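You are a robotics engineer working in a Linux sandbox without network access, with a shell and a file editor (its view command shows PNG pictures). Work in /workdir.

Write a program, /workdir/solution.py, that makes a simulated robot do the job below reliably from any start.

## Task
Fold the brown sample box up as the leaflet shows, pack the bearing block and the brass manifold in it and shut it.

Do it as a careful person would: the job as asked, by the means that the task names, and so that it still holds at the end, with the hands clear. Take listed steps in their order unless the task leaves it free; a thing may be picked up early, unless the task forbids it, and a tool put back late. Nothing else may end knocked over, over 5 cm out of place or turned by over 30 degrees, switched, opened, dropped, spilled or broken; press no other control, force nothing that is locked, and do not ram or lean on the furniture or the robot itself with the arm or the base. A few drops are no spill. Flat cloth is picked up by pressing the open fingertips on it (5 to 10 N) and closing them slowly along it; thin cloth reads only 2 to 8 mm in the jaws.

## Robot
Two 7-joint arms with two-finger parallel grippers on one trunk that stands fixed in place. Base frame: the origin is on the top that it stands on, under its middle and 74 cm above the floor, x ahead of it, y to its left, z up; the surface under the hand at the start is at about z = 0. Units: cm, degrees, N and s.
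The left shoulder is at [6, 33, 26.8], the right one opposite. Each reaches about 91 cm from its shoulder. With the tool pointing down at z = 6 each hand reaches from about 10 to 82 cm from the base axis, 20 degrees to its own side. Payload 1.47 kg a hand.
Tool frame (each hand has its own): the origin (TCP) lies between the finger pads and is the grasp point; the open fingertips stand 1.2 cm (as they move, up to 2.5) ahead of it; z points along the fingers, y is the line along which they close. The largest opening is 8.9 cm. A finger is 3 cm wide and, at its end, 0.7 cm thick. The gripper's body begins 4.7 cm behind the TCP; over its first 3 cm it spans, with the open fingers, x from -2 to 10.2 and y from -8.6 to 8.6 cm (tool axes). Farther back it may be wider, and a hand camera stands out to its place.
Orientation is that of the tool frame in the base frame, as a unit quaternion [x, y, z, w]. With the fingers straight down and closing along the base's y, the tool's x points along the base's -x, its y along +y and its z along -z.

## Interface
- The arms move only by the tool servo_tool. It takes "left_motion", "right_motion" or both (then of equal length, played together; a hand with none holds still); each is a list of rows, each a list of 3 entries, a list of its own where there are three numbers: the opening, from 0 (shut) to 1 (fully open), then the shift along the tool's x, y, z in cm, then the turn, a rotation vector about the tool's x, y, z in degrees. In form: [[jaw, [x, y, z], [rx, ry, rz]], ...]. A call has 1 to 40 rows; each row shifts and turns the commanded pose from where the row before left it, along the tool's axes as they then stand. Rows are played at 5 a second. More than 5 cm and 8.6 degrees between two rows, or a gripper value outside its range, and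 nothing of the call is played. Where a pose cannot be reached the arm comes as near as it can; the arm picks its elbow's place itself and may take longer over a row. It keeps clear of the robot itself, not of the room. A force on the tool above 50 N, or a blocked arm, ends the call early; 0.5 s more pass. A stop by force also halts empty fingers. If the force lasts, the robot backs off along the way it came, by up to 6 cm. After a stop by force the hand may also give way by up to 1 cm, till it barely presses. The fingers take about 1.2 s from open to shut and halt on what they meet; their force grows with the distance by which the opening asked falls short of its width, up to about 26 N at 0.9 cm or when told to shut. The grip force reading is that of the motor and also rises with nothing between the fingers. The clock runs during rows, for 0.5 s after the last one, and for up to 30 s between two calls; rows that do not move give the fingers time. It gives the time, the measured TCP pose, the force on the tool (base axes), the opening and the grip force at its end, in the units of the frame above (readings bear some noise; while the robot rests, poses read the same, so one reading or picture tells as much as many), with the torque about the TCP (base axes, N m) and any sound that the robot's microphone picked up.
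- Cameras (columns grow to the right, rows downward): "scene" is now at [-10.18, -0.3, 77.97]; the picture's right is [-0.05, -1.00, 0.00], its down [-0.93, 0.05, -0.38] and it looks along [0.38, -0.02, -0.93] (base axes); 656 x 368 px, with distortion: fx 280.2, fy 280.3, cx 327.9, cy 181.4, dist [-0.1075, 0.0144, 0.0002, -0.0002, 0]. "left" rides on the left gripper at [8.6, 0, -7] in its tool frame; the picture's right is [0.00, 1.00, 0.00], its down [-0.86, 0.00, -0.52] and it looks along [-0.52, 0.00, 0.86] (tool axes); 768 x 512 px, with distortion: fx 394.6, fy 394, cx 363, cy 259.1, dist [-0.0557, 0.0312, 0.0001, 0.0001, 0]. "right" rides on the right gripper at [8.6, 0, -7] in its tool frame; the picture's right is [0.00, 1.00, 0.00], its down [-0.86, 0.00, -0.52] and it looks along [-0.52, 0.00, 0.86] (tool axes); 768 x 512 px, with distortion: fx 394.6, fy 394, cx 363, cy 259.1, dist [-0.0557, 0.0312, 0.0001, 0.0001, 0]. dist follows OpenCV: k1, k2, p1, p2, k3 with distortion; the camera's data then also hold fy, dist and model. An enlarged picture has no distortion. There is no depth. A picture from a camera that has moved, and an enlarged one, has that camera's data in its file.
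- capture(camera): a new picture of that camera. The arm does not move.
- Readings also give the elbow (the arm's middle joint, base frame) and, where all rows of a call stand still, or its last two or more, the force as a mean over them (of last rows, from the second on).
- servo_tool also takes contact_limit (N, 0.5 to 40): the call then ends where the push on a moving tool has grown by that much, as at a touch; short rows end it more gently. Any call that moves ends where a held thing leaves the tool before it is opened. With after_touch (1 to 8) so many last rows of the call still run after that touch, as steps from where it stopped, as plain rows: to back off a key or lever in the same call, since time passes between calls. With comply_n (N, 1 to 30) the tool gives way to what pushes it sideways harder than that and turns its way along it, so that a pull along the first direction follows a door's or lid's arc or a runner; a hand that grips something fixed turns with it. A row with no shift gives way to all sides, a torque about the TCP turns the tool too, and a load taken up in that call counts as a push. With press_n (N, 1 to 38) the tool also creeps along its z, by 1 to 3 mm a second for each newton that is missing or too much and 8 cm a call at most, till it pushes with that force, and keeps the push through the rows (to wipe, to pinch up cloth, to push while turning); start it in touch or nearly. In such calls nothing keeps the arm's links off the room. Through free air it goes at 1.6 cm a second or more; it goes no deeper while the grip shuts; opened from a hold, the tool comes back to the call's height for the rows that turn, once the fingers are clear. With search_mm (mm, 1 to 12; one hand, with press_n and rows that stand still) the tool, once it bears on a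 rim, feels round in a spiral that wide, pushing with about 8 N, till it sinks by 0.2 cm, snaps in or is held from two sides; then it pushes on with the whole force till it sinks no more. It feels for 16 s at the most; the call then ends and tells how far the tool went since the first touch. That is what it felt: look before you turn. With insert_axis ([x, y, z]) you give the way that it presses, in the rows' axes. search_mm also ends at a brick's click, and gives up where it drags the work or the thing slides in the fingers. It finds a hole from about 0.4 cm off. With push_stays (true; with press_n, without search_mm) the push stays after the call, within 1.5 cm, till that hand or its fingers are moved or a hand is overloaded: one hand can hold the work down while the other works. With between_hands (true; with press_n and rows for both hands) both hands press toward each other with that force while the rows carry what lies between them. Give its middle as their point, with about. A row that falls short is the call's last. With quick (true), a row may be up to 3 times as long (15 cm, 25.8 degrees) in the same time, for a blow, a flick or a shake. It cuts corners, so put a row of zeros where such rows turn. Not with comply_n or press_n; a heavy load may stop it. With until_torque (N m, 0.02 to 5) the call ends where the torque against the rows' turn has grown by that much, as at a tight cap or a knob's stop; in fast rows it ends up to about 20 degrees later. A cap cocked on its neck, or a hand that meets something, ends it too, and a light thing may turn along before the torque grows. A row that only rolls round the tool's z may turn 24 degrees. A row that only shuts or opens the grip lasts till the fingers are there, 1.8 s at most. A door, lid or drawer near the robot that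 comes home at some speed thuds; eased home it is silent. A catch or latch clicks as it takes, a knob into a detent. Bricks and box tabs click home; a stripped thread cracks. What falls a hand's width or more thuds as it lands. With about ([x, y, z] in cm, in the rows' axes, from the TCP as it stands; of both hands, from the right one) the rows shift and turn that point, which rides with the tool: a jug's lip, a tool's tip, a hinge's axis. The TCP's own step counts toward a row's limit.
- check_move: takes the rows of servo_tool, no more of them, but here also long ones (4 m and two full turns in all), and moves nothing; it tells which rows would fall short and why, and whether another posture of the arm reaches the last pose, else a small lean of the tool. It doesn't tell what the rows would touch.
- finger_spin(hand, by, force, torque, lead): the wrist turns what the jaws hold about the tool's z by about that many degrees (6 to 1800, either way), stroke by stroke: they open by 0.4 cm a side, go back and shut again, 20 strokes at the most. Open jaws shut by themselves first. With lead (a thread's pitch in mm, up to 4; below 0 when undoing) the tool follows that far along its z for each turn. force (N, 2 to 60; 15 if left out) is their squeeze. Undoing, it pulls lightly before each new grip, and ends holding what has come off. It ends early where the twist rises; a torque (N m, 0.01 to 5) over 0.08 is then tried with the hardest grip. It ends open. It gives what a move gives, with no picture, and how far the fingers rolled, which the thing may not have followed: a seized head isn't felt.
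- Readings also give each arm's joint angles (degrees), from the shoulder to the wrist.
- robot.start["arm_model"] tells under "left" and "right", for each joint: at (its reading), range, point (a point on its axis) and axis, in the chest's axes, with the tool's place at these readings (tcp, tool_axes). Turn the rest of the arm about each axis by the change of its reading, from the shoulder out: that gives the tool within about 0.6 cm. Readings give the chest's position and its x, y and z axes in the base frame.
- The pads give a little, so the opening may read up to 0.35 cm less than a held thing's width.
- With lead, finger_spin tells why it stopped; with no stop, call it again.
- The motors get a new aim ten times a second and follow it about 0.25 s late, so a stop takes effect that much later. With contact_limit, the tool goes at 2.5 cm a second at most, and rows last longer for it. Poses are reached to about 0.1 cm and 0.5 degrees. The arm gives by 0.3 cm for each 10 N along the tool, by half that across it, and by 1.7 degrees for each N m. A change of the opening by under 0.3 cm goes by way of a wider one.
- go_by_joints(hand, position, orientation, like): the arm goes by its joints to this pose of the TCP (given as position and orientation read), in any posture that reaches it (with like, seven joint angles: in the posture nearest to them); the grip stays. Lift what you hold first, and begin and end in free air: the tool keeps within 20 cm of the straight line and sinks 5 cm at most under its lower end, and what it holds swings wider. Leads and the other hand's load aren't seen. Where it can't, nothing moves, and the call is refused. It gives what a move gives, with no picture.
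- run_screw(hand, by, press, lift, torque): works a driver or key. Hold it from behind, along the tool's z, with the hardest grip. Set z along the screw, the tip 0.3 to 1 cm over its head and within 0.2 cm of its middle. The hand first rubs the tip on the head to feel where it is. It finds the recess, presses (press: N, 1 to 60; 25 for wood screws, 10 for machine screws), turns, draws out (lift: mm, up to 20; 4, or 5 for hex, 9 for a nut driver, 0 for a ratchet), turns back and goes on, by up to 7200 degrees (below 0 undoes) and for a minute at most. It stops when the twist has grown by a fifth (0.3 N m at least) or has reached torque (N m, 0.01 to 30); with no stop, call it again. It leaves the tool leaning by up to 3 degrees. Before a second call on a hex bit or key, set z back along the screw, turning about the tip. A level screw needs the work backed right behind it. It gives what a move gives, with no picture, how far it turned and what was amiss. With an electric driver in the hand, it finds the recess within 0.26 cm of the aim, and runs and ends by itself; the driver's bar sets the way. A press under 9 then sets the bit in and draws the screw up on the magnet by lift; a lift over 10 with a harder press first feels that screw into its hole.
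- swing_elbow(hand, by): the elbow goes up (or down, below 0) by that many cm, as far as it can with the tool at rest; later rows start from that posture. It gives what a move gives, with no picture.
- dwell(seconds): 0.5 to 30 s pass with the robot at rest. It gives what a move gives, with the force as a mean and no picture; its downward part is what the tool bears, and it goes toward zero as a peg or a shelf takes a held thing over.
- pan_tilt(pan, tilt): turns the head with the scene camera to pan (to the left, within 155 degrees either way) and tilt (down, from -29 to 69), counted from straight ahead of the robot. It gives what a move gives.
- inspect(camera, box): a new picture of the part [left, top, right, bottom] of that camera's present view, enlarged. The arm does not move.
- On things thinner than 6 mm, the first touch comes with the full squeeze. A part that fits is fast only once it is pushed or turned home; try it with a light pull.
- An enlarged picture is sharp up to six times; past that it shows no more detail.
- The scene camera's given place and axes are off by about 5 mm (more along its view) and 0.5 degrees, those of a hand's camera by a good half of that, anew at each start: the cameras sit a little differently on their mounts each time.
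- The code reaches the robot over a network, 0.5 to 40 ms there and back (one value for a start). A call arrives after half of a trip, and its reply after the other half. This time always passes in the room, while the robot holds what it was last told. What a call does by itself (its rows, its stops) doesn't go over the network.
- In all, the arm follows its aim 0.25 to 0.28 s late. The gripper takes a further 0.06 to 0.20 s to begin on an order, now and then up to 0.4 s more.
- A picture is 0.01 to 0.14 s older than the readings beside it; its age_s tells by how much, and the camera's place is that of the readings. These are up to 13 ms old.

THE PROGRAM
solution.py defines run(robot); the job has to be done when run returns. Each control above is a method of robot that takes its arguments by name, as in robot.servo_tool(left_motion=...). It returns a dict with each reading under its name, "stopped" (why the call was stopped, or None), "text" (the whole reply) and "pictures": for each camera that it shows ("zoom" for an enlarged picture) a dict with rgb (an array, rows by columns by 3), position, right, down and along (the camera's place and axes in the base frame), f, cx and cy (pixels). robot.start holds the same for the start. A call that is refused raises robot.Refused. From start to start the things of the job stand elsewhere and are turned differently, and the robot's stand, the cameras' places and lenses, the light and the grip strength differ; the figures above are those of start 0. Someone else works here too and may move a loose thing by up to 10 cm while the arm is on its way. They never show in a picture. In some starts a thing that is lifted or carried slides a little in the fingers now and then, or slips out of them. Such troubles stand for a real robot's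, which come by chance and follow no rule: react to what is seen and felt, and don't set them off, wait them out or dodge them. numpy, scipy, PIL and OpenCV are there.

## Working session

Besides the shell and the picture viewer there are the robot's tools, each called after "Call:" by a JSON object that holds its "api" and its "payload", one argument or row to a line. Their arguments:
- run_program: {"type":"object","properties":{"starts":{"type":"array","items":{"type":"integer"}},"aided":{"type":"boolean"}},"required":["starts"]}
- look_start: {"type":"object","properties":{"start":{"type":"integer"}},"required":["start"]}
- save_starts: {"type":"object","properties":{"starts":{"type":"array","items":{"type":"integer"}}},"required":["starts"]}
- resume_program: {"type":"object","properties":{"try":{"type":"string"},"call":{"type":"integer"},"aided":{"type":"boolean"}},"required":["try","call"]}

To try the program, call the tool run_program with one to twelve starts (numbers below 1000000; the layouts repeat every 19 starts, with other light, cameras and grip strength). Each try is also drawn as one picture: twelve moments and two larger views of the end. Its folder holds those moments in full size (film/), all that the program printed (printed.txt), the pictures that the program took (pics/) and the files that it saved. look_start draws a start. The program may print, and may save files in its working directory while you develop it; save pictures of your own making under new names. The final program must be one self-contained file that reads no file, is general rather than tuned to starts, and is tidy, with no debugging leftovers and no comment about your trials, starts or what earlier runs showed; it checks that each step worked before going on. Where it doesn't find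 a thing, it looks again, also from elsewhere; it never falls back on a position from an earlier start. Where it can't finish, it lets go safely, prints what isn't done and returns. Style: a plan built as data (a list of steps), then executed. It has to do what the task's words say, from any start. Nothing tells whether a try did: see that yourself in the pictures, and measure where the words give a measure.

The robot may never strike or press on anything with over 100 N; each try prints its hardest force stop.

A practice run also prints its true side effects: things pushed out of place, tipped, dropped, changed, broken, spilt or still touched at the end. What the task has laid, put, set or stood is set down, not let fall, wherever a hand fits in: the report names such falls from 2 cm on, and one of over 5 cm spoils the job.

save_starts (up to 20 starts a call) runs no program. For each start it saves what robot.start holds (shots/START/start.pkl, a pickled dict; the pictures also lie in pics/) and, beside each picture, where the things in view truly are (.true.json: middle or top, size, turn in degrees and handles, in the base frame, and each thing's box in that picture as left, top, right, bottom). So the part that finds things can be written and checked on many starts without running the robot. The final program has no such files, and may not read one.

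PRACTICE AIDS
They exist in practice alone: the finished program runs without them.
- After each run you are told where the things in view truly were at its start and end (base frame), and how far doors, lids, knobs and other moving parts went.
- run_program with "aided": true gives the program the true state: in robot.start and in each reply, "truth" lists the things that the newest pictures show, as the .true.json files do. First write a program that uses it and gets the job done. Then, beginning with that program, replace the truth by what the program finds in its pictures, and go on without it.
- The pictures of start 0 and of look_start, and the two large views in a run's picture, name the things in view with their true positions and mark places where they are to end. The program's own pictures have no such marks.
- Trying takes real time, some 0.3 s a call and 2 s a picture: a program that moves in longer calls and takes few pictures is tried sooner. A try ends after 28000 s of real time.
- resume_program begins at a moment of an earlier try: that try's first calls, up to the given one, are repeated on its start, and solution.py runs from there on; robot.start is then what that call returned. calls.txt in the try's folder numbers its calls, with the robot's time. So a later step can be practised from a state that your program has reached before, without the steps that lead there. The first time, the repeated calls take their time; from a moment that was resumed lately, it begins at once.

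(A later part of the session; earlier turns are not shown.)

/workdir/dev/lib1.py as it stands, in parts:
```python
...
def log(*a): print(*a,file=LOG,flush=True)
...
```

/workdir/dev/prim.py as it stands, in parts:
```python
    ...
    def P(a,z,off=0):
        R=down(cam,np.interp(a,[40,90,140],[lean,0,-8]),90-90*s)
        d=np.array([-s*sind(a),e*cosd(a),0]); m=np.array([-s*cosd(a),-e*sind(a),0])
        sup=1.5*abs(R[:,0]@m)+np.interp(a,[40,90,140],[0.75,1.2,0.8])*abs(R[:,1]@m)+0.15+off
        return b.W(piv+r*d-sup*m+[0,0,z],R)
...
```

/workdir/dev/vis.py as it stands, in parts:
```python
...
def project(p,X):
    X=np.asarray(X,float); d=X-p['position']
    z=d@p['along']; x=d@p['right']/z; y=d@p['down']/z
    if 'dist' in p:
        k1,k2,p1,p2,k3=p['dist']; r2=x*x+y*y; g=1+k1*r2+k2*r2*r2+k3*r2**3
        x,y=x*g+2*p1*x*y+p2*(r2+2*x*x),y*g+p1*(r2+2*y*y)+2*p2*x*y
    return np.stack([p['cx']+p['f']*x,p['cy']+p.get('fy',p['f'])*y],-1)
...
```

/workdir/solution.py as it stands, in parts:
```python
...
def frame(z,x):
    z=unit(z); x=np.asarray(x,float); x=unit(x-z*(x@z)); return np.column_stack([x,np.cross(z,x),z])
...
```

```bash
cd /workdir; for r in 039 040 041; do echo "== $r"; tail -3 runs/${r}_start13/calls.txt | head -1; head -1 runs/${r}_start13/printed.txt; cut -c1-150 runs/${r}_start13/log.txt | head -64; done; sed -n '/^def run/,$p' runs/040_start13/solution.py; cut -c1-150 runs/033_start13/log.txt | head -32
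```

```text
== 039
214 308.9 s servo_tool
Traceback (most recent call last):
hold 4 l t 263.4 tip [0.1  5.4  0.32] err [ 0.27 -0.4   0.78] 1.1 F [-0.49  0.81 19.7 ] w 0.0 
  [2]  ([27.0, -3.2, 0.1], 1.0, 0) iw=9.9 wt=8.4 fw=45.6
  [3] before ([27.0, -3.2, 0.1], 1.0, 0) 
(68, 95, 4.4) r t 266.5 tip [  0.03 -10.82  10.39] err [ 0.04 -0.05  0.  ] 0.4 F [-0.32 -1.09 -0.3 ] w 0.01 
  [4]  ([27.0, -3.2, 0.1], 1.0, 0) iw=12.6 wt=11.3 fw=68.9
(74, 120, 4.4) r t 268.5 tip [ 0.05 -8.13 10.22] err [0.04 0.05 0.15] 0.2 F [-1.69  0.43  4.5 ] w 0.01 
  [5]  ([27.0, -3.2, 0.1], 1.0, 0) iw=18.6 wt=17.4 fw=78 lfe=88.1
(77, 140, 4.3) r t 270.4 tip [ 0.   -6.62  9.08] err [ 0.   -0.04  0.01] 0.4 F [-0.14 -2.1   0.3 ] w 0.01 
  [6]  ([27.0, -3.2, 0.1], 1.0, 0) iw=18.1 wt=17.8 fw=90.5 lfe=90.3 rfe=90.1
(80, 160, 4.1) r t 272.4 tip [ 0.09 -5.41  7.85] err [0.08 0.07 0.2 ] 0.2 F [-1.4  -0.08  4.2 ] w 0.01 
  [7]  ([27.0, -3.2, 0.1], 1.0, 0) iw=25.3 wt=34.7 rfe=90.6 lfe=91.2
(84, 180, 4.0) r t 274.4 tip [ 0.07 -4.16  6.19] err [ 0.06 -0.04  0.07] 0.4 F [-1.32 -1.08  2.8 ] w 0.01 
  [8]  ([27.0, -3.2, 0.1], 1.0, 0) wt=62 rfe=93 lfe=93.6
(88, 200, 4.0) r t 276.3 tip [ 0.07 -3.17  4.59] err [0.07 0.03 0.06] 0.3 F [-0.31 -0.29  3.7 ] w 0.01 
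  [9]  ([27.0, -3.2, 0.1], 1.0, 0) iw=28 wt=80.5 rfe=94.3 lfe=94.6 rs=88.2 ls=88.1
(89, 220, 4.2) r t 278.3 tip [ 0.11 -3.51  3.18] err [0.11 0.09 0.11] 0.2 F [1.53 1.77 3.4 ] w 0.01 
  [10]  ([27.0, -3.2, 0.1], 1.0, 0) iw=28.9 wt=97.1 rfe=92.5 lfe=92.5 rs=90.4 ls=90.4
(89, 240, 4.3) r t 280.2 tip [ 0.08 -4.49  2.2 ] err [0.08 0.14 0.2 ] 0.2 F [0.36 3.59 4.1 ] w 0.01 
  [11]  ([27.0, -3.2, 0.1], 1.0, 0) iw=52.8 wt=98 rfe=91.2 lfe=91
  [12] rest ([27.0, -3.2, 0.1], 1.0, 0) iw=27.9 wt=56.5 rs=86.8 ls=86.2 fw=51.9 rfe=88.6 lfe=87.5
  [13] round ([27.0, -3.2, 0.1], 1.0, 0) iw=41.6 wt=76.7 fw=49.3 rfe=87.5 rs=90.4 ls=90.4
wall r t 289.6 tip [ 0.04 -5.03  2.71] err [ 0.03 -0.02 -0.03] 0.2 F [ 0.27 -1.9   1.9 ] w 6.89 
  [14]  ([27.0, -3.2, 0.1], 1.0, 0) iw=37.7 wt=75.3 fw=90.5 rfe=93.6 lfe=93.6 rs=87.8 ls=87.8
200 r t 291.0 tip [ 0.03 -5.54  2.87] err [ 0.02 -0.02 -0.02] 0.3 F [ 0.58 -1.21  0.4 ] w 5.95 
  [15]  ([27.0, -3.2, 0.1], 1.0, 0) iw=31 wt=55.2 fw=88 rfe=89.4 lfe=89.4 rs=86.9 ls=86.6
210 r t 292.3 tip [ 0.02 -5.67  2.74] err [0.01 0.06 0.49] 0.9 F [-3.55 -2.84 15.  ] w 5.89 
  [16]  ([27.0, -3.2, 0.1], 1.0, 0) iw=37.8 wt=51.3 fw=87.3
220 r t 293.7 tip [ 0.04 -5.91  2.05] err [0.03 0.07 0.42] 0.9 F [-1.57 -4.07 13.5 ] w 6.0 
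  [17]  ([27.0, -3.2, 0.1], 1.0, 0) iw=44.1 wt=54.6 fw=84.9 rfe=89 lfe=89
230 r t 295.1 tip [ 0.07 -6.35  1.36] err [ 0.06 -0.06  0.25] 0.9 F [-1.39 -5.28 11.6 ] w 6.0 
  [18]  ([27.0, -3.2, 0.1], 1.0, 0) iw=47.4 fw=80 wt=62.5 lfe=88.4
240 r t 296.4 tip [ 0.04 -6.32  1.03] err [0.03 0.32 0.35] 0.6 F [-0.84  3.52  8.2 ] w 5.84 
  [19]  ([27.0, -3.2, 0.1], 1.0, 0) iw=55.1 wt=58.6 rfe=88.6
250 r t 297.8 tip [ 0.09 -6.48  0.97] err [0.08 0.55 0.34] 0.5 F [-0.91 10.82  5.4 ] w 5.79 
  [20]  ([27.0, -3.4, 0.2], 1.0, 0) iw=56.9 wt=57.7
260 r t 299.7 tip [ 0.07 -7.1   1.11] err [0.05 0.36 0.06] 0.5 F [-0.15  8.7  -0.4 ] w 5.68 
  [21]  ([27.0, -3.8, 0.2], 1.0, 0) iw=61.3 fw=78.4 wt=53.7 ls=87
268 r t 301.1 tip [ 0.02 -7.39  1.59] err [0.   0.43 0.05] 0.4 F [ 1.19 10.98  0.  ] w 5.67 
  [22]  ([27.0, -4.0, 0.4], 1.0, 2) iw=64.3 fw=76.4 wt=50.7 bw=1.6 rfe=88.1
pinch r t 302.6 tip [ 0.01 -7.41  1.67] err [-0.01  0.39  0.03] 0.4 F [0.27 9.9  0.2 ] w 5.67 
  [23]  ([27.0, -4.0, 0.4], 1.0, 2) iw=65.4 fw=75.9 wt=49.8 rs=87.3
press r t 304.4 tip [ 0.03 -7.52  0.9 ] err [0.02 0.28 0.06] 0.4 F [-0.98  6.62 -0.8 ] w 5.75 
  [24]  ([27.0, -4.0, 0.2], 1.0, 0) iw=74.6 fw=76.8 wt=42.9 bw=0.1 ls=87.5
   >> stopped in row 3 (left hand): the force on the tool passed its limit at 50 N (the readings are from after the stop); the commanded pose is now t
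ABORT r t 308.9 tip [-0.   -7.75 10.15] err [0. 0. 0.] 0.0 F [-0.62 -0.89 -0.7 ] w 5.22 [106 -46 -60 155 -46  60  81]
  [26]  ([27.0, -3.7, 2.9], 1.0, 19) iw=62.7 wt=28.9 fw=49.8 bw=17.2 rbe=87.8 lbe=89.6 rfe=84.8 lfe=84.1 rs=86.7 ls=86.1 l=1.4
== 040
217 311.4 s servo_tool
  [1]  ([27.0, -3.2, 0.1], 1.0, 0) rbe=88.3 lbe=90.1 iw=27.9 wt=56.5 rs=86.8 ls=86.2 fw=51.9 rfe=88.6 lfe=87.5
  [2] round ([27.0, -3.2, 0.1], 1.0, 0) fw=40.7
wall r t 289.8 tip [-0.06 -4.85  4.47] err [-0.05  0.01 -0.05] 0.2 F [-0.64 -2.09 -2.2 ] w 7.08 
  [3]  ([27.0, -3.2, 0.1], 1.0, 0) wt=56 fw=88.4 lfe=89.9 rfe=89.4
squeeze r t 291.4 tip [-0.   -5.64  4.69] err [-0.   -0.04 -0.07] 0.5 F [-0.89 -5.09  0.4 ] w 6.03 
  [4]  ([27.0, -3.2, 0.1], 1.0, 0) iw=38.2 wt=50.4 fw=85.8 lfe=89.1
3.7 r t 293.1 tip [-0.01 -5.61  4.3 ] err [-0.    0.05  0.59] 1.1 F [-3.21 -6.14 16.5 ] w 5.98 
  [5]  ([27.0, -3.2, 0.1], 1.0, 0) iw=40.8 wt=52.2
2.7 r t 294.9 tip [ 0.02 -5.74  3.06] err [0.03 0.03 0.36] 0.7 F [-2.49 -5.16 10.2 ] w 5.8 
  [6]  ([27.0, -3.2, 0.1], 1.0, 0) iw=47 wt=61.2 fw=84.3 rfe=89
1.8 r t 296.6 tip [ 0.02 -5.83  2.03] err [0.02 0.23 0.21] 0.4 F [-0.77  1.51  4.  ] w 5.32 
  [7]  ([27.0, -3.2, 0.1], 1.0, 0) iw=59.2 wt=61.7 fw=84.9 ls=86.6
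1.0 r t 298.2 tip [ 0.01 -6.28  0.97] err [ 0.01  0.2  -0.07] 0.7 F [ 1.39  4.98 -1.6 ] w 4.35 
  [8]  ([26.9, -3.3, 0.2], 1.0, 0) iw=87.3 fw=86.7 wt=49.7
0.45 r t 299.8 tip [ 0.   -7.2   0.45] err [ 0.   -0.21 -0.07] 0.8 F [ 0.07 -7.6  -0.3 ] w 2.42 
  [9]  ([26.9, -3.3, 0.2], 1.0, 0) iw=92.6 fw=88.8 wt=71.4 rfe=89.5 lfe=89.5 rs=87.9 ls=87.9
0.45 r t 301.1 tip [-0.03 -7.49  0.41] err [-0.02 -0.13 -0.09] 0.2 F [-0.98 -4.48 -1.2 ] w 1.72 
  [10]  ([26.9, -3.2, 0.1], 1.0, 0) iw=98.1 fw=89.2 wt=73.6
   >> stopped in row 5 (right hand): the held thing left the tool; the commanded pose is now the measured one
1.0 r t 303.3 tip [ 0.01 -7.5   1.08] err [0. 0. 0.] 0.0 F [-0.04 -2.3   1.2 ] w 1.45 
  [11]  ([26.9, -3.1, 0.2], 1.0, 0) iw=101.5 wt=71.8 rs=88.3 ls=88.3
1.6 r t 304.9 tip [-0.01 -7.83  1.56] err [-0.01  0.05 -0.08] 0.7 F [ 0.03  1.5  -3.7 ] w 0.97 
  [12]  ([26.9, -3.2, 0.4], 1.0, 2) iw=109.9 fw=89.9 wt=70.2 bw=1.8
pinch r t 305.6 tip [ 0.   -7.83  1.56] err [ 0.    0.05 -0.08] 0.7 F [ 0.83  1.49 -4.  ] w 0.97 
  [13]  ([26.9, -3.2, 0.4], 1.0, 2) 
press r t 307.4 tip [ 0.03 -7.83  1.07] err [0.03 0.03 0.23] 0.3 F [-1.87 -3.97  7.5 ] w 0.92 
  [14]  ([26.9, -3.2, 0.2], 1.0, 0) iw=108.2 wt=71.9 bw=0
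  [15] open ([26.9, -3.2, 0.2], 1.0, 0) iw=103.8 wt=75.2
  [17] rest ([26.9, -3.2, 0.2], 1.0, 0) wt=75.8 iw=103.3
== 041
227 324.8 s dwell
  [1]  ([26.9, -3.2, 0.2], 1.0, 0) rbe=88.2 lbe=90 wt=75.8 rs=88.5 ls=88.5 iw=103.3 fw=89.7 rfe=89.6
['stopped', 'text', 'time', 'left_position', 'left_orientation', 'left_contact_force', 'left_moment', 'left_gripper_width', 'left_grasp_force', 'left_
   >> heard: click, click
5.7 r t 315.1 tip [-0.04 -7.67  5.85] err [-0.04  0.04  0.15] 0.2 F [-0.83 -1.59  4.5 ] w 0.01 
  [2]  ([26.9, -3.2, 0.2], 1.0, 0) wt=80.6 iw=98.6 rfe=90
{'heard': 'click, click'}
5.4 r t 316.7 tip [-0.02 -7.61  5.82] err [-0.02  0.1   0.42] 0.2 F [-2.06 -3.26 13.  ] w 0.01 
  [3]  ([26.9, -3.2, 0.2], 1.0, 0) wt=81.2 iw=98 fw=90.5 rfe=90.8
{}
5.1 r t 318.2 tip [-0.02 -7.58  5.77] err [-0.02  0.13  0.67] 0.2 F [-4.78 -4.32 17.2 ] w 0.01 
  [4]  ([26.9, -3.2, 0.2], 1.0, 0) wt=85 iw=94.2 rs=89 ls=89
{}
time: 318.2
left_position: [27.08, 3.27, 2.6]
left_orientation: [0.968, 0.007, 0.006, 0.251]
left_contact_force: [-0.3, 0.0, 4.5]
left_mean force: [0.0, -0.33, 4.18]
left_moment: [-0.08, 0.02, 0.03]
left_gripper_width: 0.01
left_grasp_force: 17.0
left_joint angles: [55.3, 4.0, 0.5, 154.4, 103.1, 15.5, -43.6]
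left_elbow: [10.0, 27.2, 55.33]
right_position: [27.01, -10.77, 8.22]
right_orientation: [1.0, 0.01, 0.0, 0.001]
right_contact_force: [-4.7, -4.4, 17.2]
right_mean force: [-4.01, -5.05, 18.47]
right_moment: [-0.15, 0.1, 0.09]
right_gripper_width: 0.01
right_grasp_force: 15.5
right_joint angles: [112.2, -40.4, -70.7, 157.0, -51.1, 52.0, 83.1]
right_elbow: [17.33, -47.51, 50.21]
right joints allow a turn about the tool's z of: [120.0, -270.0]
chest position: [-0.0, 0.0, 26.79]
chest axes: [[1.0, 0.0, 0.0002], [0.0, 1.0, -0.0001], [-0.0002, 0.0001, 1.0]]
head pan, tilt: [-8.4, 62.7]
  [5]  ([26.9, -3.2, 0.2], 1.0, 0) wt=86.2 iw=93 fw=89.5 rfe=89.6
def run(robot):
    b=Bot(robot); h='right'; b.angles(h,update=True)
    roll4(b,h)
  [1]  ([26.8, -2.8, 0.2], 4.0, 0) 
hold 5 r t 60.5 tip [ 0.07 -5.02  0.28] err [0.46 0.46 1.12] 0.9 F [-0.6   0.04 29.  ] w 0.0 
  [2]  ([26.8, -2.8, 0.2], 4.0, 0) lbe=0.4
   touch [5.36 0.21] 7.212461093152592
   push [5.26 0.3 ] 10.18422630180883
   lift [3.46 4.13] 6.519044563560921
  [3] lifted ([26.7, -2.8, 0.2], 4.0, 0) rs=47.9
  [4] released ([26.7, -2.8, 0.2], 4.0, 0) rs=20.1
90 l t 76.5 tip [7.18 1.5  4.1 ] err [0.33 0.01 0.17] 0.5 F [3.06 0.69 1.7 ] w 4.09 
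top 2 144.0 l t 82.1 tip [3.78 1.4  2.37] err [ 0.48 -0.09  0.74] 1.1 F [ 4.05  2.02 11.7 ] w 4.18 
  [5] top ([26.7, -2.8, 0.2], 4.0, 0) rs=143.9 rfe=-20.2 rbe=-20.1
  [6] rest ([26.7, -2.8, 0.2], 4.0, 0) rs=86.1 rbe=-11.3 rfe=-11.4
hold 1 r t 95.4 tip [ 0.09 -5.04  0.29] err [0.47 0.48 1.12] 1.0 F [ 0.86  0.84 29.2 ] w 0.0 
  [7]  ([26.7, -2.8, 0.2], 4.0, 0) 
   touch [5.3  0.06] 9.548712292996663
   push [5.23 0.06] 11.557791688265137
   lift [3.51 3.92] 10.02378641219734
  [8] lifted ([26.9, -2.8, 0.2], 4.0, 0) ls=45
  [9] released ([26.9, -2.8, 0.2], 4.0, 0) ls=18.4
90 l t 108.4 tip [-7.    1.52  3.8 ] err [-0.16  0.02 -0.13] 0.1 F [-3.22 -2.98 -0.9 ] w 4.11 
top 1 144.7 l t 112.7 tip [-3.69  1.5   2.39] err [-0.15 -0.01  0.25] 0.8 F [-5.46  3.59 12.  ] w 4.18 
  [10] top ([26.9, -2.8, 0.2], 4.0, 0) ls=144.1 lfe=-20.5 lbe=-20.5
  [11] rest ([26.9, -2.8, 0.2], 4.0, 0) ls=85.5 lbe=-10.5 lfe=-10.5
hold 3 r t 126.9 tip [ 0.02 -5.05  0.32] err [0.33 0.37 0.55] 0.6 F [ 0.96  0.84 14.8 ] w 0.0 
  [12]  ([26.9, -2.8, 0.2], 4.0, 0) 
ear40 l t 131.8 tip [-7.75 12.54  0.7 ] err [-0.12  0.15 -0.  ] 0.4 F [-6.26  3.65  4.3 ] w 0.0 
  [13]  ([27.3, -3.0, 0.2], 1.0, 0) lbe=14.7 bw=-0.9 ls=99.9 l=0.7
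ear l t 136.0 tip [-5.08  6.6   0.78] err [-0.1   1.45 -0.72] 1.1 F [-6.13 32.81 10.4 ] w 0.0 
  [14] top ([29.1, -7.4, 0.4], -4.0, 2) lbe=37.6 ls=100.9 bw=-6.7 fw=2.3 l=5
  [15] rest ([29.3, -7.2, 0.2], -6.0, 0) ls=85.7 lbe=20 fw=0.7 bw=0 l=-0
  [16]  ([29.3, -7.2, 0.2], -6.0, 0) 
ear40 l t 149.7 tip [ 8.19 12.68  0.75] err [0.46 0.21 0.05] 0.4 F [ 5.51  2.09 -0.2 ] w 0.0 
```

```bash
cd /workdir; python3 - <<'E'
import cv2,numpy as np,json,glob,pickle
ims=[cv2.imread(f'runs/051_start{s}/a_scene.png') for s in (5,6,8,10,14,16)]
cv2.imwrite('v/a.png',np.vstack([np.hstack(ims[i:i+2]) for i in (0,2,4)]))
for s in range(19):
    T={}
    for f in glob.glob(f'shots/{s}/pics/*.true.json'):
        for t in json.load(open(f))['things']: T[t['name']]=t
    print(s,' '.join('%s(%g,%g,%g)'%(k.split()[-1][:5],*t['centre'][:2],t['yaw']) for k,t in T.items() if 'size' in t and 'centre' in t))
st=pickle.load(open('shots/13/start.pkl','rb')); print(st['arm_model']['left']['range']); print({k:(v if k!='rgb' else v.shape) for k,v in st['pictures']['left'].items()})
E
```

```text
0 box(4.8,15.9,2) block(50.9,-12.7,148) manif(23.6,24.3,85) leafl(39.2,28.6,-89) stapl(34.5,-11,77) noteb(45,71,-82)
1 box(-0.3,-16.4,-9) block(50.4,-42.5,-180) manif(28.7,32.1,-148) leafl(33,-0.2,-94) stapl(34.5,-36,77)
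2 box(9,-14.2,-1) block(47.7,-43.6,-88) manif(26.8,21.1,136) leafl(47.7,-6.2,-98) stapl(39.5,-41,77)
3 box(-0.3,-15.6,2) block(51.1,-35.3,7) manif(23.5,31.8,-161) leafl(33.6,-1.9,-84) stapl(34.5,-36,77)
4 box(3.3,-16.3,-6) block(53.3,-41.4,-67) manif(23.4,36.6,-153) leafl(34.7,4.6,-87) stapl(34.5,-36,77)
5 box(15.6,13.8,-7) block(28.4,-6.2,-58) manif(22,54.8,104) leafl(48.5,16,-100) stapl(39.5,-16,77)
6 box(24.7,29.7,-36) block(36.7,-20.9,55) manif(58.8,42,-41) leafl(46.1,9.1,-133)
7 box(23.6,26.1,-63) block(25.4,-23.1,-111) manif(55.4,48.3,-168) leafl(49.4,8.5,-134) stapl(20.2,-14.5,32)
8 box(16.5,-2.4,7) block(57.7,-10.8,13) manif(24.2,43.5,-47) leafl(40.1,11.9,-85) stapl(39.5,-21,77)
9 box(16.6,11.4,17) block(55.8,-15.6,-57) leafl(44.8,20,-89) stapl(39.5,-16,77) noteb(50,66,-82)
10 box(15.3,-13.6,2) manif(30.4,34,74) leafl(41.2,0.6,-95) stapl(39.5,-31,77)
11 box(1.8,-16,-8) block(49.5,-56.1,-50) manif(21.6,24.5,-19) leafl(39.3,-9.5,-93) stapl(34.5,-46,77)
12 box(1.7,-17.7,-4) block(50.9,-42,-179) manif(33.9,26.1,-66) leafl(39.3,-8.5,-86) stapl(39.5,-41,77)
13 box(15.6,-2.5,7) block(56.1,-35.2,-60) manif(26.1,29,-147) leafl(44.9,3,-92) stapl(39.5,-31,77)
14 box(9.9,-17.8,3) manif(26.5,24.6,-21) leafl(38.6,-6.1,-101) stapl(39.5,-41,77)
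15 box(3.9,-17.5,-9) block(45.3,-34.5,95) manif(25.2,30.1,-142) leafl(35.3,-2,-90) stapl(34.5,-36,77)
16 box(5.1,16.6,-4) block(50.1,-0.6,117) manif(25.9,45.7,-89) leafl(30.7,16.5,-95) stapl(34.5,-16,77)
17 box(6,16.1,15) block(50.4,-23.9,51) manif(25.4,52.4,128) leafl(37.8,18.4,-91) stapl(39.5,-16,77)
18 box(11,-16.6,-15) block(55.7,-48.2,-129) manif(25.2,18.3,166) leafl(45.6,-9.3,-95) stapl(39.5,-41,77)
[[-175.0, 175.0], [-116.0, 118.0], [-175.0, 175.0], [-3.0, 181.0], [-175.0, 175.0], [-95.0, 178.0], [-175.0, 175.0]]
{'position': array([29.42,  9.44, 37.5 ]), 'right': array([-6.e-04,  1.e+00,  9.e-04]), 'down': array([8.556e-01, 1.000e-04, 5.176e-01]), 'along': array([ 0.5176,  0.0011, -0.8556]), 'f': 394.6, 'cx': 363.0, 'cy': 259.1, 'fy': 394.0, 'dist': array([-0.0557,  0.0312,  0.0001,  0.0001,  0.    ]), 'model': 'radial', 'age_s': 0.05, 'rgb': (512, 768, 3)}
```

View /workdir/v/a.png

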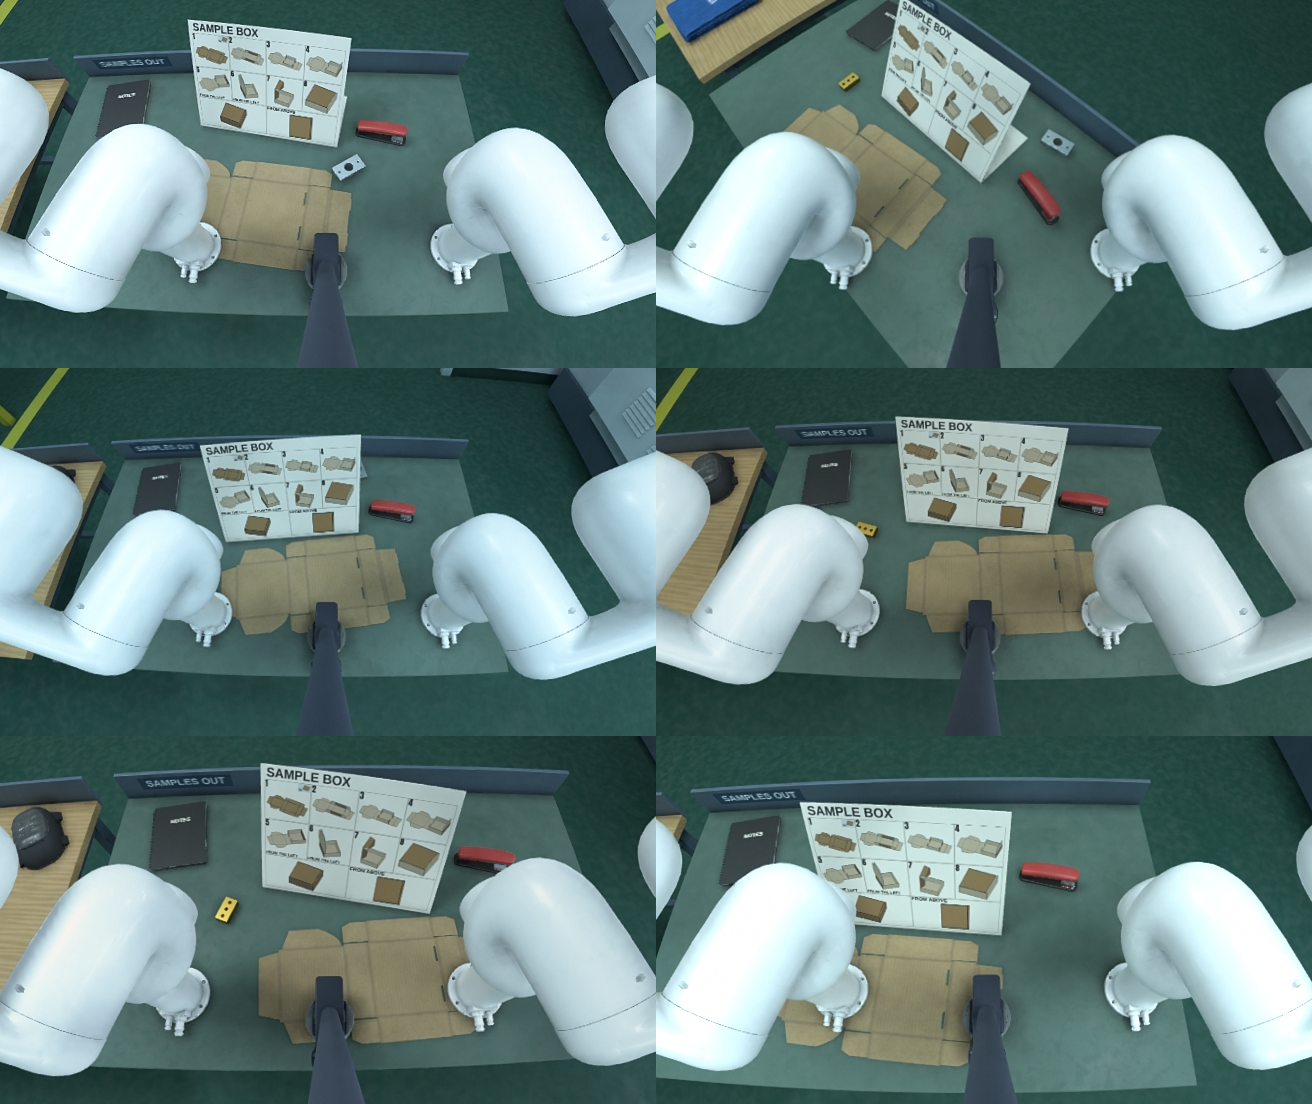

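```bash
cd /workdir; cat > dev/t4.py <<'E'
import sys; sys.path.insert(0,'/workdir/dev')
import cv2,numpy as np,json,glob,pickle
from vis import *
np.set_printoptions(precision=2,suppress=True,linewidth=200)
def Rz(a): a=np.radians(a); return np.array([[np.cos(a),-np.sin(a),0],[np.sin(a),np.cos(a),0],[0,0,1]])
def samp(p,X):
    uv=project(p,X); h,w=p['rgb'].shape[:2]
    ok=(uv[:,0]>2)&(uv[:,0]<w-3)&(uv[:,1]>2)&(uv[:,1]<h-3)&((X-p['position'])@p['along']>0)
    if ok.sum()<4: return None
    c=cv2.blur(p['rgb'],(3,3))[uv[ok,1].astype(int),uv[ok,0].astype(int)].astype(float); l=np.log(c+4)
    return np.median(np.c_[l[:,0]-l[:,1],l[:,2]-l[:,1],l[:,1]],0)
for s in (0,1,3,5,8,9,12,13,16,17):
    T={}
    for f in glob.glob(f'shots/{s}/pics/*.true.json'):
        for t in json.load(open(f))['things']: T[t['name']]=t
    st=pickle.load(open(f'shots/{s}/start.pkl','rb'))
    g=lambda xs,ys,z:np.array([[x,y,z] for x in xs for y in ys],float)
    on=lambda n,P:np.array(T[n]['centre'])*[1,1,0]+P@Rz(T[n]['yaw']).T
    S=np.array(T['stapler']['centre'])*[1,1,0]
    R={'table':S+g(np.linspace(-14,-5,4),np.linspace(-15,15,6),0),'card':on('brown sample box',g(np.linspace(-7,12,6),np.linspace(-7,20,6),.3)),
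       'block':on('bearing block',g([-2.3,-2,2,2.3],[-1.2,1.2],1.7)),'stap':on('stapler',g([-4,-2,0,2,4],[0],5.3)),'rail':S+g([25.5],np.linspace(-20,10,9),4),'floor':S+g([35,40,45],np.linspace(-20,0,5),0)}
    if 'brass manifold' in T: R['brass']=on('brass manifold',g([-2,-1,0,1,2],[-1,1],1.7))
    for cam in ('scene','right'):
        p=st['pictures'][cam]; v={k:samp(p,X) for k,X in R.items()}; t=v['table']
        if t is None: continue
        print(s,cam[0],'T',t,' '.join('%s%s'%(k,(x-t)) for k,x in v.items() if x is not None and k!='table'))
E
python3 dev/t4.py; python3 - <<'E'
import cv2,numpy as np
ims=[cv2.resize(cv2.imread(f'/workdir/shots/{s}/pics/000_{c}.png'),(512,341),interpolation=cv2.INTER_AREA) for s,c in ((0,'right'),(0,'left'),(5,'right'),(7,'right'),(12,'right'),(17,'right'))]
cv2.imwrite('/workdir/v/a.png',np.vstack([np.hstack(ims[i:i+3]) for i in (0,3)]))
E
```

```text
0 s T [-0.33 -0.04  4.62] card[ 0.34 -0.17  0.3 ] block[0.11 0.09 0.32] stap[ 1.06  0.04 -0.49] rail[-0.01  0.19 -0.26] floor[-0.26 -0.04 -0.28] brass[ 0.39 -0.61  0.22]
0 r T [-0.34 -0.02  4.65] block[0.11 0.11 0.48] stap[ 0.93  0.05 -0.32] rail[-0.04  0.17 -0.3 ] floor[ 0.    0.05 -0.38]
1 s T [-0.2   0.03  5.07] card[ 0.17 -0.22 -0.25] block[-0.06  0.08 -0.02] stap[ 0.85 -0.   -0.77] rail[-0.18  0.14 -0.75] floor[-0.4  -0.08 -0.68] brass[ 0.23 -0.66  0.1 ]
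3 s T [-0.17  0.03  5.19] card[ 0.16 -0.23 -0.46] block[-0.11  0.03 -0.4 ] stap[ 0.88 -0.02 -1.04] rail[-0.18  0.12 -0.84] floor[-0.43 -0.1  -0.83] brass[ 0.08 -0.45 -0.62]
3 r T [-0.35 -0.02  4.95] block[0.12 0.09 0.22] stap[ 0.94  0.04 -0.44] rail[-0.01  0.18 -0.39] floor[-0.02  0.16 -0.35]
5 s T [-0.33 -0.03  4.79] card[ 0.34 -0.16  0.31] block[0.15 0.1  0.52] stap[ 1.01  0.04 -0.46] rail[-0.02  0.19 -0.33] floor[-0.26 -0.04 -0.32] brass[0.18 0.07 0.61]
8 s T [-0.37 -0.02  4.6 ] card[ 0.35 -0.18  0.3 ] block[0.22 0.04 0.55] stap[0.13 0.   0.02] rail[ 0.06  0.14 -0.31] floor[-0.15 -0.01 -0.32] brass[ 0.21 -0.26  0.3 ]
8 r T [-0.31 -0.05  4.69] block[0.09 0.1  0.28] stap[ 1.01  0.05 -0.33] rail[-0.03  0.18 -0.37] floor[-0.02  0.05 -0.37]
9 s T [-0.3  -0.05  4.72] card[ 0.34 -0.18  0.28] block[0.1  0.1  0.31] stap[ 1.03  0.05 -0.41] rail[-0.01  0.2  -0.29] floor[-0.23 -0.04 -0.3 ]
12 s T [-0.15  0.01  4.97] card[ 0.16 -0.26 -0.51] block[-0.1   0.04 -0.31] stap[ 0.87 -0.03 -1.  ] rail[-0.18  0.11 -0.88] floor[-0.47 -0.12 -0.91] brass[ 0.17 -0.55 -0.42]
12 r T [-0.34 -0.05  4.86] block[0.12 0.08 0.26] stap[ 0.94  0.05 -0.35] rail[-0.04  0.18 -0.53] floor[-0.22 -0.   -0.47]
13 s T [-0.28 -0.06  4.63] card[ 0.35 -0.17  0.37] block[0.1  0.1  0.24] stap[ 0.92  0.06 -0.19] rail[-0.01  0.18 -0.33] floor[ 0.05  0.09 -0.25] brass[ 0.36 -0.55  0.65]
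13 r T [-0.29 -0.05  4.84] card[ 0.32 -0.17  0.32] block[0.11 0.11 0.33] stap[ 1.03  0.04 -0.4 ] rail[-0.03  0.18 -0.41] floor[ 0.03  0.03 -1.01]
16 s T [-0.33 -0.05  4.7 ] card[ 0.34 -0.18  0.28] block[0.2  0.04 0.67] stap[ 1.01  0.05 -0.42] rail[-0.02  0.19 -0.37] floor[-0.24 -0.03 -0.3 ] brass[0.18 0.08 0.63]
17 s T [-0.33 -0.02  4.58] card[ 0.34 -0.18  0.27] block[0.12 0.1  0.54] stap[ 1.05  0.04 -0.43] rail[-0.01  0.18 -0.2 ] floor[-0.27 -0.04 -0.28] brass[0.19 0.08 0.62]
```

View /workdir/v/a.png

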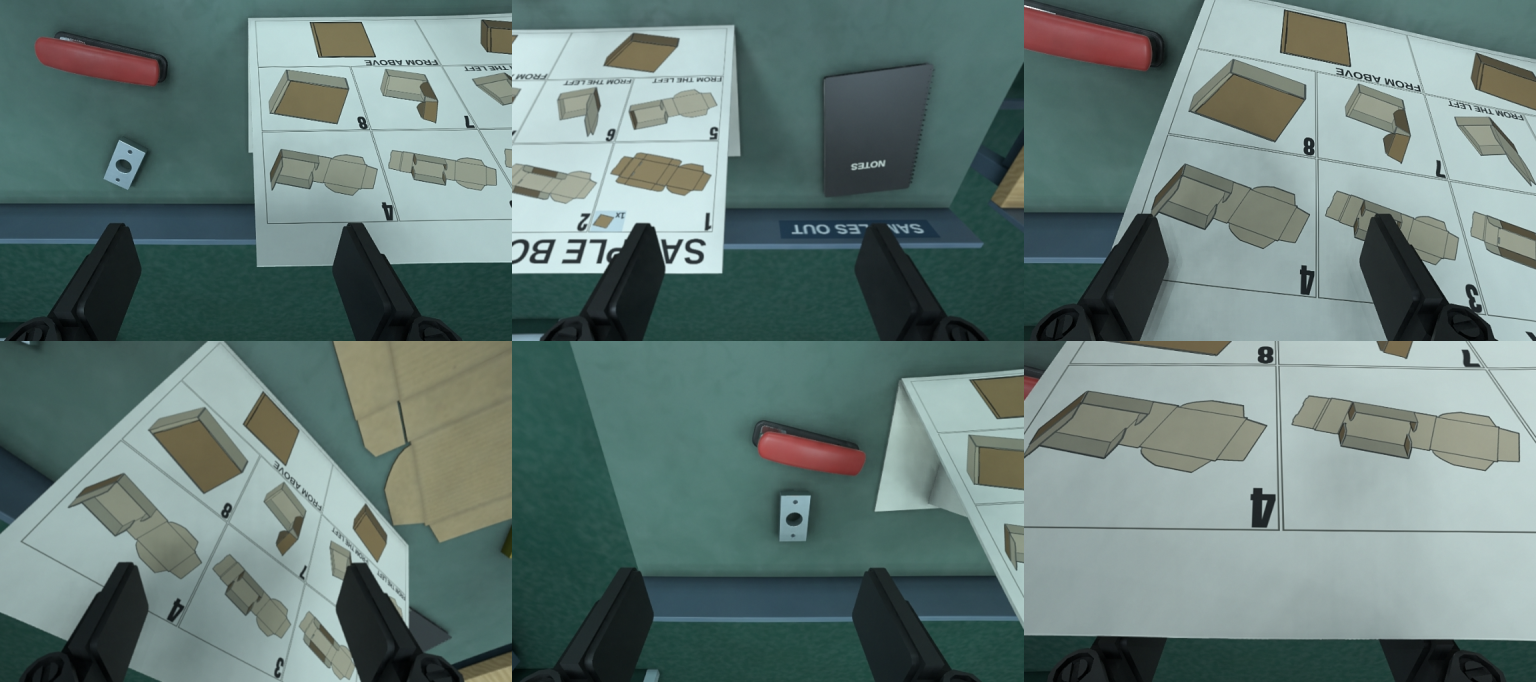

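```bash
mkdir -p /workdir/src && cd /workdir/src && cat > a_geom.py <<'E'
"""Folds the sample box as its leaflet shows, packs the bearing block and the manifold, and shuts it.

Units are cm, degrees and N. The box frame has its origin on the table under the middle of the box's
bottom, y toward the lid and x toward the side wall that is far from the robot while the box is folded.
The job is the list PLAN at the end of this file.
"""
import re
from collections import namedtuple
from itertools import product

import cv2
import numpy as np
from scipy.optimize import least_squares
from scipy.spatial.transform import Rotation


class Trouble(Exception):
    """A step did not go as meant."""


# ---------------------------------------------------------------- geometry

X, Y, Z = np.eye(3)
OPEN = 8.89                      # widest opening of the jaws
TIP = np.array([0, 0, 2.45])     # end of the shut fingers, in the tool frame
FINGER_END = 0.65                # thickness of a finger at its end
CAMERA_PITCH = 31.1              # angle between a hand's camera and its fingers

Pose = namedtuple('Pose', 'p R opening', defaults=[None])


def sind(a):
    return np.sin(np.radians(a))


def cosd(a):
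    return np.cos(np.radians(a))


def wrap(a, period=360):
    return (a + period / 2) % period - period / 2


def unit(v):
    return np.asarray(v, float) / np.linalg.norm(v)


def heading(azimuth):
    return np.array([cosd(azimuth), sind(azimuth), 0])


def azimuth(v):
    return np.degrees(np.arctan2(v[1], v[0]))


def turn(axis, angle):
    return Rotation.from_rotvec(unit(axis) * np.radians(angle)).as_matrix()


def tool_axes(z, x):
    z = unit(z)
    x = unit(x - z * (x @ z))
    return np.column_stack([x, np.cross(z, x), z])


def down(camera, lean=0, toward=0):
    """Fingers down, the camera on the side of one azimuth, the wrist leaning toward another."""
    return turn(heading(toward + 90), lean) @ tool_axes(-Z, heading(camera))


def finger_reach(opening):
    """How far the fingertips stand ahead of the TCP."""
    return np.sqrt(5.5 ** 2 - (0.49 * opening - 0.81) ** 2) - 3.0


def pad_end(R, side, opening):
    """In the tool frame, the end of the pad of the finger that lies toward side."""
    return np.array([0, np.sign(R[:, 1] @ side) * opening / 2, finger_reach(opening)])


def between(a, b, count):
    """Evenly spaced values after a, up to and with b."""
    return np.linspace(a, b, count + 1)[1:]


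class Place(namedtuple('Place', 'x y yaw')):
    """A frame that lies on the table."""

    @property
    def origin(self):
        return np.array([self.x, self.y, 0.0])

    @property
    def axes(self):
        c, s = cosd(self.yaw), sind(self.yaw)
        return np.array([[c, -s, 0], [s, c, 0], [0, 0, 1]])

    def world(self, points):
        return np.asarray(points, float) @ self.axes.T + self.origin

    def local(self, points):
        return (np.asarray(points, float) - self.origin) @ self.axes

    def tool(self, point, R, tool_point=TIP, opening=None):
        """The pose that brings a point of the tool, turned as R, to a point of this frame."""
        R = self.axes @ R
        return Pose(self.world(point) - R @ tool_point, R, opening)

    def toward(self, other, part):
        return Place(self.x + part * (other.x - self.x), self.y + part * (other.y - self.y),
                     self.yaw + part * wrap(other.yaw - self.yaw))

    def near(self, other, distance, angle):
        return self.distance(other) < distance and abs(wrap(self.yaw - other.yaw)) < angle

    def distance(self, other):
        return np.hypot(self.x - other.x, self.y - other.y)


BASE = Place(0, 0, 0)


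def rectangle(x0, x1, y0, y1):
    return [(x0, y0), (x1, y0), (x1, y1), (x0, y1)]


def at_height(points, z):
    return np.array([(x, y, z) for x, y in points], float)


E
cat > c_arm.py <<'E'
# ---------------------------------------------------------------- arms

class Linkage:
    """The joints of one arm, to tell beforehand where it reaches and what it would touch."""

    def __init__(self, model, chest):
        self.zero = np.array(model['at'])
        self.low, self.high = np.array(model['range']).T + [[3], [-3]]
        self.points = np.array(model['point']) + chest
        self.axes = np.array([unit(axis) for axis in model['axis']])
        self.tcp = np.array(model['tcp']) + chest
        self.tool = Rotation.from_matrix(np.array(model['tool_axes']).T).as_matrix()
        self.foot = self.points[0] * [1, 1, 0]

    def forward(self, joints):
        """The tool's pose, and a point and the direction of each joint's axis."""
        turns = Rotation.from_rotvec(self.axes * np.radians(joints - self.zero)[:, None]).as_matrix()
        R, shift, points, axes = np.eye(3), np.zeros(3), np.empty((7, 3)), np.empty((7, 3))
        for i in range(7):
            points[i], axes[i] = R @ self.points[i] + shift, R @ self.axes[i]
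            R = R @ turns[i]
            shift = points[i] - R @ self.points[i]
        return Pose(R @ self.tcp + shift, R @ self.tool), points, axes

    def solve(self, pose, joints):
        """Joint angles near the given ones that reach the pose, or None."""
        for _ in range(30):
            now, points, axes = self.forward(joints)
            miss = np.r_[pose.p - now.p, 20 * Rotation.from_matrix(pose.R @ now.R.T).as_rotvec()]
            if np.linalg.norm(miss) < 0.05:
                return joints
            jacobian = np.vstack([np.cross(axes, now.p - points).T, 20 * axes.T])
            step = np.degrees(jacobian.T @ np.linalg.solve(jacobian @ jacobian.T + 2 * np.eye(6), miss))
            joints = np.clip(joints + step * min(1, 25 / np.abs(step).max()), self.low, self.high)
        return None

    def posture(self, pose):
        """Joint angles that reach the pose with the elbow up, or None."""
        bearing = azimuth(pose.p - 24.7 * pose.R[:, 2] - self.foot)
        seed = np.array([self.axes[0][2] * bearing, -10, 0, 120, 0, 70, 0])
        found = [self.solve(pose, seed + np.r_[np.zeros(6), roll]) for roll in (-120, 0, 120)]
        found = [joints for joints in found if joints is not None and abs(joints[2]) < 35]
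        return min(found, key=lambda joints: np.abs(joints - seed)[:6].sum(), default=None)

    def balls(self, joints, opening):
        """Balls (x, y, z, radius) that cover the hand and the forearm."""
        pose, points, _ = self.forward(joints)
        hand = [(-3.3, 0, -10, 2.6), (5, 0, -9, 2.5), (9, 0, -8.2, 2.8)]
        hand += [(0, 0, z, 4.7) for z in (-16, -21, -25)]
        for side in (-1, 1):
            hand += [(x, side * (opening / 2 + 0.5), z, 0.8) for x in (-0.8, 0.8) for z in (1.3, -0.5)]
            hand += [(0, side * (3.4 + 0.4 * opening), -4.7, 1.7), (0, side * 2.2, -7.5, 3), (0, side * 2.2, -11.5, 3.2)]
        hand = np.array(hand)
        hand[:, :3] = hand[:, :3] @ pose.R.T + pose.p
        forearm = np.linspace(points[5], points[4], 6)
        return np.vstack([hand, np.c_[forearm, np.full(6, 5.0)]])


class Rig:
    """The robot and its newest readings."""

    def __init__(self, robot):
        self.robot = robot
        self.readings = robot.start
        self.heard = ''
        self.left, self.right = self.hands = Hand(self, 'left'), Hand(self, 'right')

    def call(self, control, **arguments):
        try:
            self.readings = getattr(self.robot, control)(**arguments)
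        except self.robot.Refused as refusal:
            raise Trouble(f'{control} was refused: {refusal}')
        self.heard += self.readings.get('heard') or ''
        note(self.readings)  #D
        if self.readings['stopped']:
            for hand in self.hands:
                hand.take_aim_from_readings()
        return self.readings['stopped']

    def play(self, ways, step=4.0, swivel=8.0, rest=0, carrying=False, **options):
        """Moves the hands together along their ways. Returns whether a touch ended that early."""
        ways = {hand: hand.divide(way, step, swivel) for hand, way in ways.items()}
        count = max(len(way) for way in ways.values()) + rest
        for hand, way in ways.items():
            way += (way[-1:] or [hand.aim]) * (count - len(way))
        while any(ways.values()):
            rows = {hand.name + '_motion': [hand.row_to(pose) for pose in way[:40]] for hand, way in ways.items()}
            stopped = self.call('servo_tool', **rows, **options)
            played = 40
            if 'out of reach' in self.readings['text']:
                for hand in ways:
                    hand.take_aim_from_readings()
                raise Trouble('a pose was out of reach')
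            if stopped and 'left the tool' in stopped and not carrying:
                row = re.search(r'row (\d+)', self.readings['text'])
                played = int(row.group(1)) if row else 1
                ways = {hand: way[played:] or way[-1:] for hand, way in ways.items()}
                return self.play(ways, step + 0.5, swivel + 0.3, **options)
            if stopped and 'contact_limit' in options and 'left the tool' not in stopped:
                return True
            if stopped:
                raise Trouble(stopped)
            ways = {hand: way[played:] for hand, way in ways.items()}
        return False


class Hand:
    """One arm with its gripper; aim is the pose that it was last told."""

    def __init__(self, rig, name):
        self.rig, self.name = rig, name
        self.side = 1 if name == 'left' else -1
        self.arm = Linkage(rig.readings['arm_model'][name], np.array(rig.readings['chest position']))
        self.aim = self.pose._replace(opening=min(OPEN, self.width))

    def reading(self, what):
        return np.array(self.rig.readings[f'{self.name}_{what}'], float)

    @property
    def pose(self):
        return Pose(self.reading('position'), Rotation.from_quat(self.reading('orientation')).as_matrix())

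    @property
    def width(self):
        return float(self.reading('gripper_width'))

    @property
    def force(self):
        return self.reading('mean force' if f'{self.name}_mean force' in self.rig.readings else 'contact_force')

    def take_aim_from_readings(self):
        self.aim = self.pose._replace(opening=self.aim.opening)

    def divide(self, way, step, swivel):
        """The way as poses that lie no more than one row apart."""
        last, poses = self.aim, []
        for pose in way:
            opening = last.opening if pose.opening is None else pose.opening
            spin = Rotation.from_matrix(last.R.T @ pose.R).as_rotvec()
            rows = max(np.linalg.norm(pose.p - last.p) / step, np.degrees(np.linalg.norm(spin)) / swivel)
            for part in between(0, 1, max(1, int(np.ceil(rows - 1e-6)))):
                R = last.R @ Rotation.from_rotvec(spin * part).as_matrix()
                poses.append(Pose(last.p + part * (pose.p - last.p), R, opening))
            last = poses[-1]
        return poses

    def row_to(self, pose):
        last, self.aim = self.aim, pose
        return [float(np.clip(pose.opening / OPEN, 0, 1)), (last.R.T @ (pose.p - last.p)).tolist(),
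                np.degrees(Rotation.from_matrix(last.R.T @ pose.R).as_rotvec()).tolist()]

    def move(self, *way, **options):
        return self.rig.play({self: way}, **options)

    def shift(self, by, **options):
        return self.move(self.aim._replace(p=self.aim.p + by), **options)

    def grip(self, opening):
        self.move(self.aim._replace(opening=opening))
        if opening > self.width + 0.5:
            self.move(rest=4)

    def rise(self, height):
        if self.aim.p[2] < height - 0.5:
            self.shift(Z * (height - self.aim.p[2]))

    def travel(self, pose, height=37):
        """Goes to a pose in free air by way of a height that clears all that stands on the table."""
        above = pose._replace(p=np.r_[pose.p[:2], max(height, pose.p[2])])
        joints = self.arm.posture(above)
        if joints is None:
            raise Trouble(f'the {self.name} arm does not reach {pose.p.round()}')
        self.rise(height)
        stopped = self.rig.call('go_by_joints', hand=self.name, position=above.p.tolist(),
                                orientation=Rotation.from_matrix(above.R).as_quat().tolist(), like=joints.tolist())
        if stopped:
            raise Trouble(stopped)
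        self.take_aim_from_readings()
        self.move(pose)

    def bear_down(self, newtons):
        """Presses straight down, without pushing sideways, on what the fingertips touch."""
        for _ in range(7):
            miss = newtons * Z - self.force
            if abs(miss[2]) < 2 and np.hypot(*miss[:2]) < 2:
                return
            self.shift(-miss * [0.045, 0.045, 0.027], step=0.3, rest=3)
            if self.force[2] < 2:
                break
        if self.force[2] < 0.7 * newtons:
            raise Trouble(f'the {self.name} hand found nothing to press on')


E
cat > z_dev.py <<'E'
# ---- development only
import pickle, base64, traceback
np.set_printoptions(precision=2, suppress=True, linewidth=200)
_LOG = open('log.txt', 'w')
DEV = dict(calls=0, time=0.0, k=0, old={}, truth={})
def log(*a): print('%6.1f' % DEV['time'], *a, file=_LOG, flush=True)
def note(r):
    DEV['time'] = r.get('time', DEV['time'])
    extra = [l for l in r['text'].split('\n') if not l.startswith(('time', 'left_', 'right_', 'chest', 'head', 'left joints', 'right joints', 'stops so far'))]
    if extra: log('   >>', r['stopped'], '|', ' | '.join(extra)[:260])
class Counting:
    def __init__(s, robot): s.r = robot; s.start = robot.start; s.Refused = robot.Refused
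    def __getattr__(s, name):
        def f(**kw):
            DEV['calls'] += 1
            return getattr(s.r, name)(**kw)
        return f
def keep(reply, camera):
    DEV['k'] += 1
    pic = reply['pictures'][camera]; T = {t['name'].replace('brown sample ', ''): t for t in reply.get('truth') or []}
    cv2.imwrite('p%02d.png' % DEV['k'], pic['rgb'][:, :, ::-1])
    pickle.dump(dict({k: v for k, v in pic.items() if k != 'rgb'}, truth=T, camera=camera), open('p%02d.pkl' % DEV['k'], 'wb'))
    DEV['truth'].update(T)
    b = T.get('box'); old = DEV['old']
    ch = {k: t['now'] for k, t in T.items() if 'now' in t and k.startswith('box') and abs(t['now'] - old.get(k, 0)) > 0.6}
    old.update(ch)
    log('  [%d %s]' % (DEV['k'], camera[0]), b and (b['centre'], b['yaw'], b['tilt']), ' '.join('%s=%g' % (''.join(w[0] for w in k[4:].split()), v) for k, v in ch.items()))
def show(hand, tag='', frame=None):
    f = frame or BASE; p, R, _ = hand.pose
    log('  ', tag, hand.name[0], 'tip', f.local(p + R @ TIP), 'err', (p - hand.aim.p) @ f.axes, 'F', hand.force @ f.axes, 'w', hand.width, hand.reading('joint angles').round().astype(int))
E
cat > /workdir/src/x1.py <<'E'
def overhead(hand, x, y, height, camera):
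    R = down(camera) @ turn(Y, CAMERA_PITCH)
    return BASE.tool((x, y, height), R, np.array([8.6, 0, -7]), 0)
def run(robot):
    rig = Rig(Counting(robot))
    snap = lambda c: keep(rig.robot.capture(camera=c), c)
    rig.play({h: [h.aim._replace(p=np.r_[h.aim.p[:2], 40], opening=0)] for h in rig.hands})
    rig.call('pan_tilt', pan=0, tilt=62)
    for h in rig.hands: h.travel(overhead(h, 38, 45 * h.side, 56, 0)); show(h)
    for c in ('scene', 'left', 'right'): snap(c)
    for h in rig.hands: h.travel(overhead(h, 60, 17 * h.side, 54, 0)); show(h)
    for c in ('left', 'right'): snap(c)
E
cat a_geom.py c_arm.py z_dev.py x1.py > ../solution.py; cd ..; python3 - <<'E'
import pickle,numpy as np,os
os.chdir('/tmp'); exec(open('/workdir/solution.py').read())
st=pickle.load(open('/workdir/shots/13/start.pkl','rb'))
print([k for k in st])
for n,s in (('left',1),('right',-1)):
    A=Linkage(st['arm_model'][n],np.array(st['chest position']))
    for a in ((38,45*s,56,0),(60,17*s,54,0)):
        P=overhead(None,*a); q=A.posture(P); print(P.p,q)
    q=A.posture(Pose(np.array([56.5,-15,2.5]),down(0))); print(q); print(A.forward(q)[1])
E
```

```text
['stopped', 'text', 'time', 'left_position', 'left_orientation', 'left_contact_force', 'left_moment', 'left_gripper_width', 'left_grasp_force', 'left_joint angles', 'left_elbow', 'right_position', 'right_orientation', 'right_contact_force', 'right_moment', 'right_gripper_width', 'right_grasp_force', 'right_joint angles', 'right_elbow', 'chest position', 'chest axes', 'head pan, tilt', 'pictures', 'arm_model']
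[34.25 45.   45.56] [-26.73 -51.23  -4.38 130.18  12.17  73.98 -30.84]
[56.25 17.   43.56] [ 18.04 -11.58   3.24 106.79 -12.33  56.09  25.67]
[44.73 60.99 -2.23 57.05  2.21 61.98 42.62]
[[  6.    33.    26.79]
 [  6.    33.    26.79]
 [ 24.2   14.97  41.01]
 [ 26.16  13.32  36.41]
 [ 50.89  -9.84  27.18]
 [ 50.89  -9.84  27.18]
 [ 56.49 -14.99  17.47]]
[ 34.25 -45.    45.56] [-26.73 -51.24  -4.37 130.19  12.17  73.99 -30.84]
[ 56.25 -17.    43.56] [ 18.05 -11.59   3.24 106.8  -12.33  56.09  25.66]
[ 19.3   29.6    0.33 112.99  -0.28  37.41  19.81]
[[  6.   -33.    26.79]
 [  6.   -33.    26.79]
 [ 19.66 -28.21  52.27]
 [ 23.96 -26.68  49.67]
 [ 49.34 -17.58  27.18]
 [ 49.34 -17.58  27.18]
 [ 56.5  -15.    17.48]]
```

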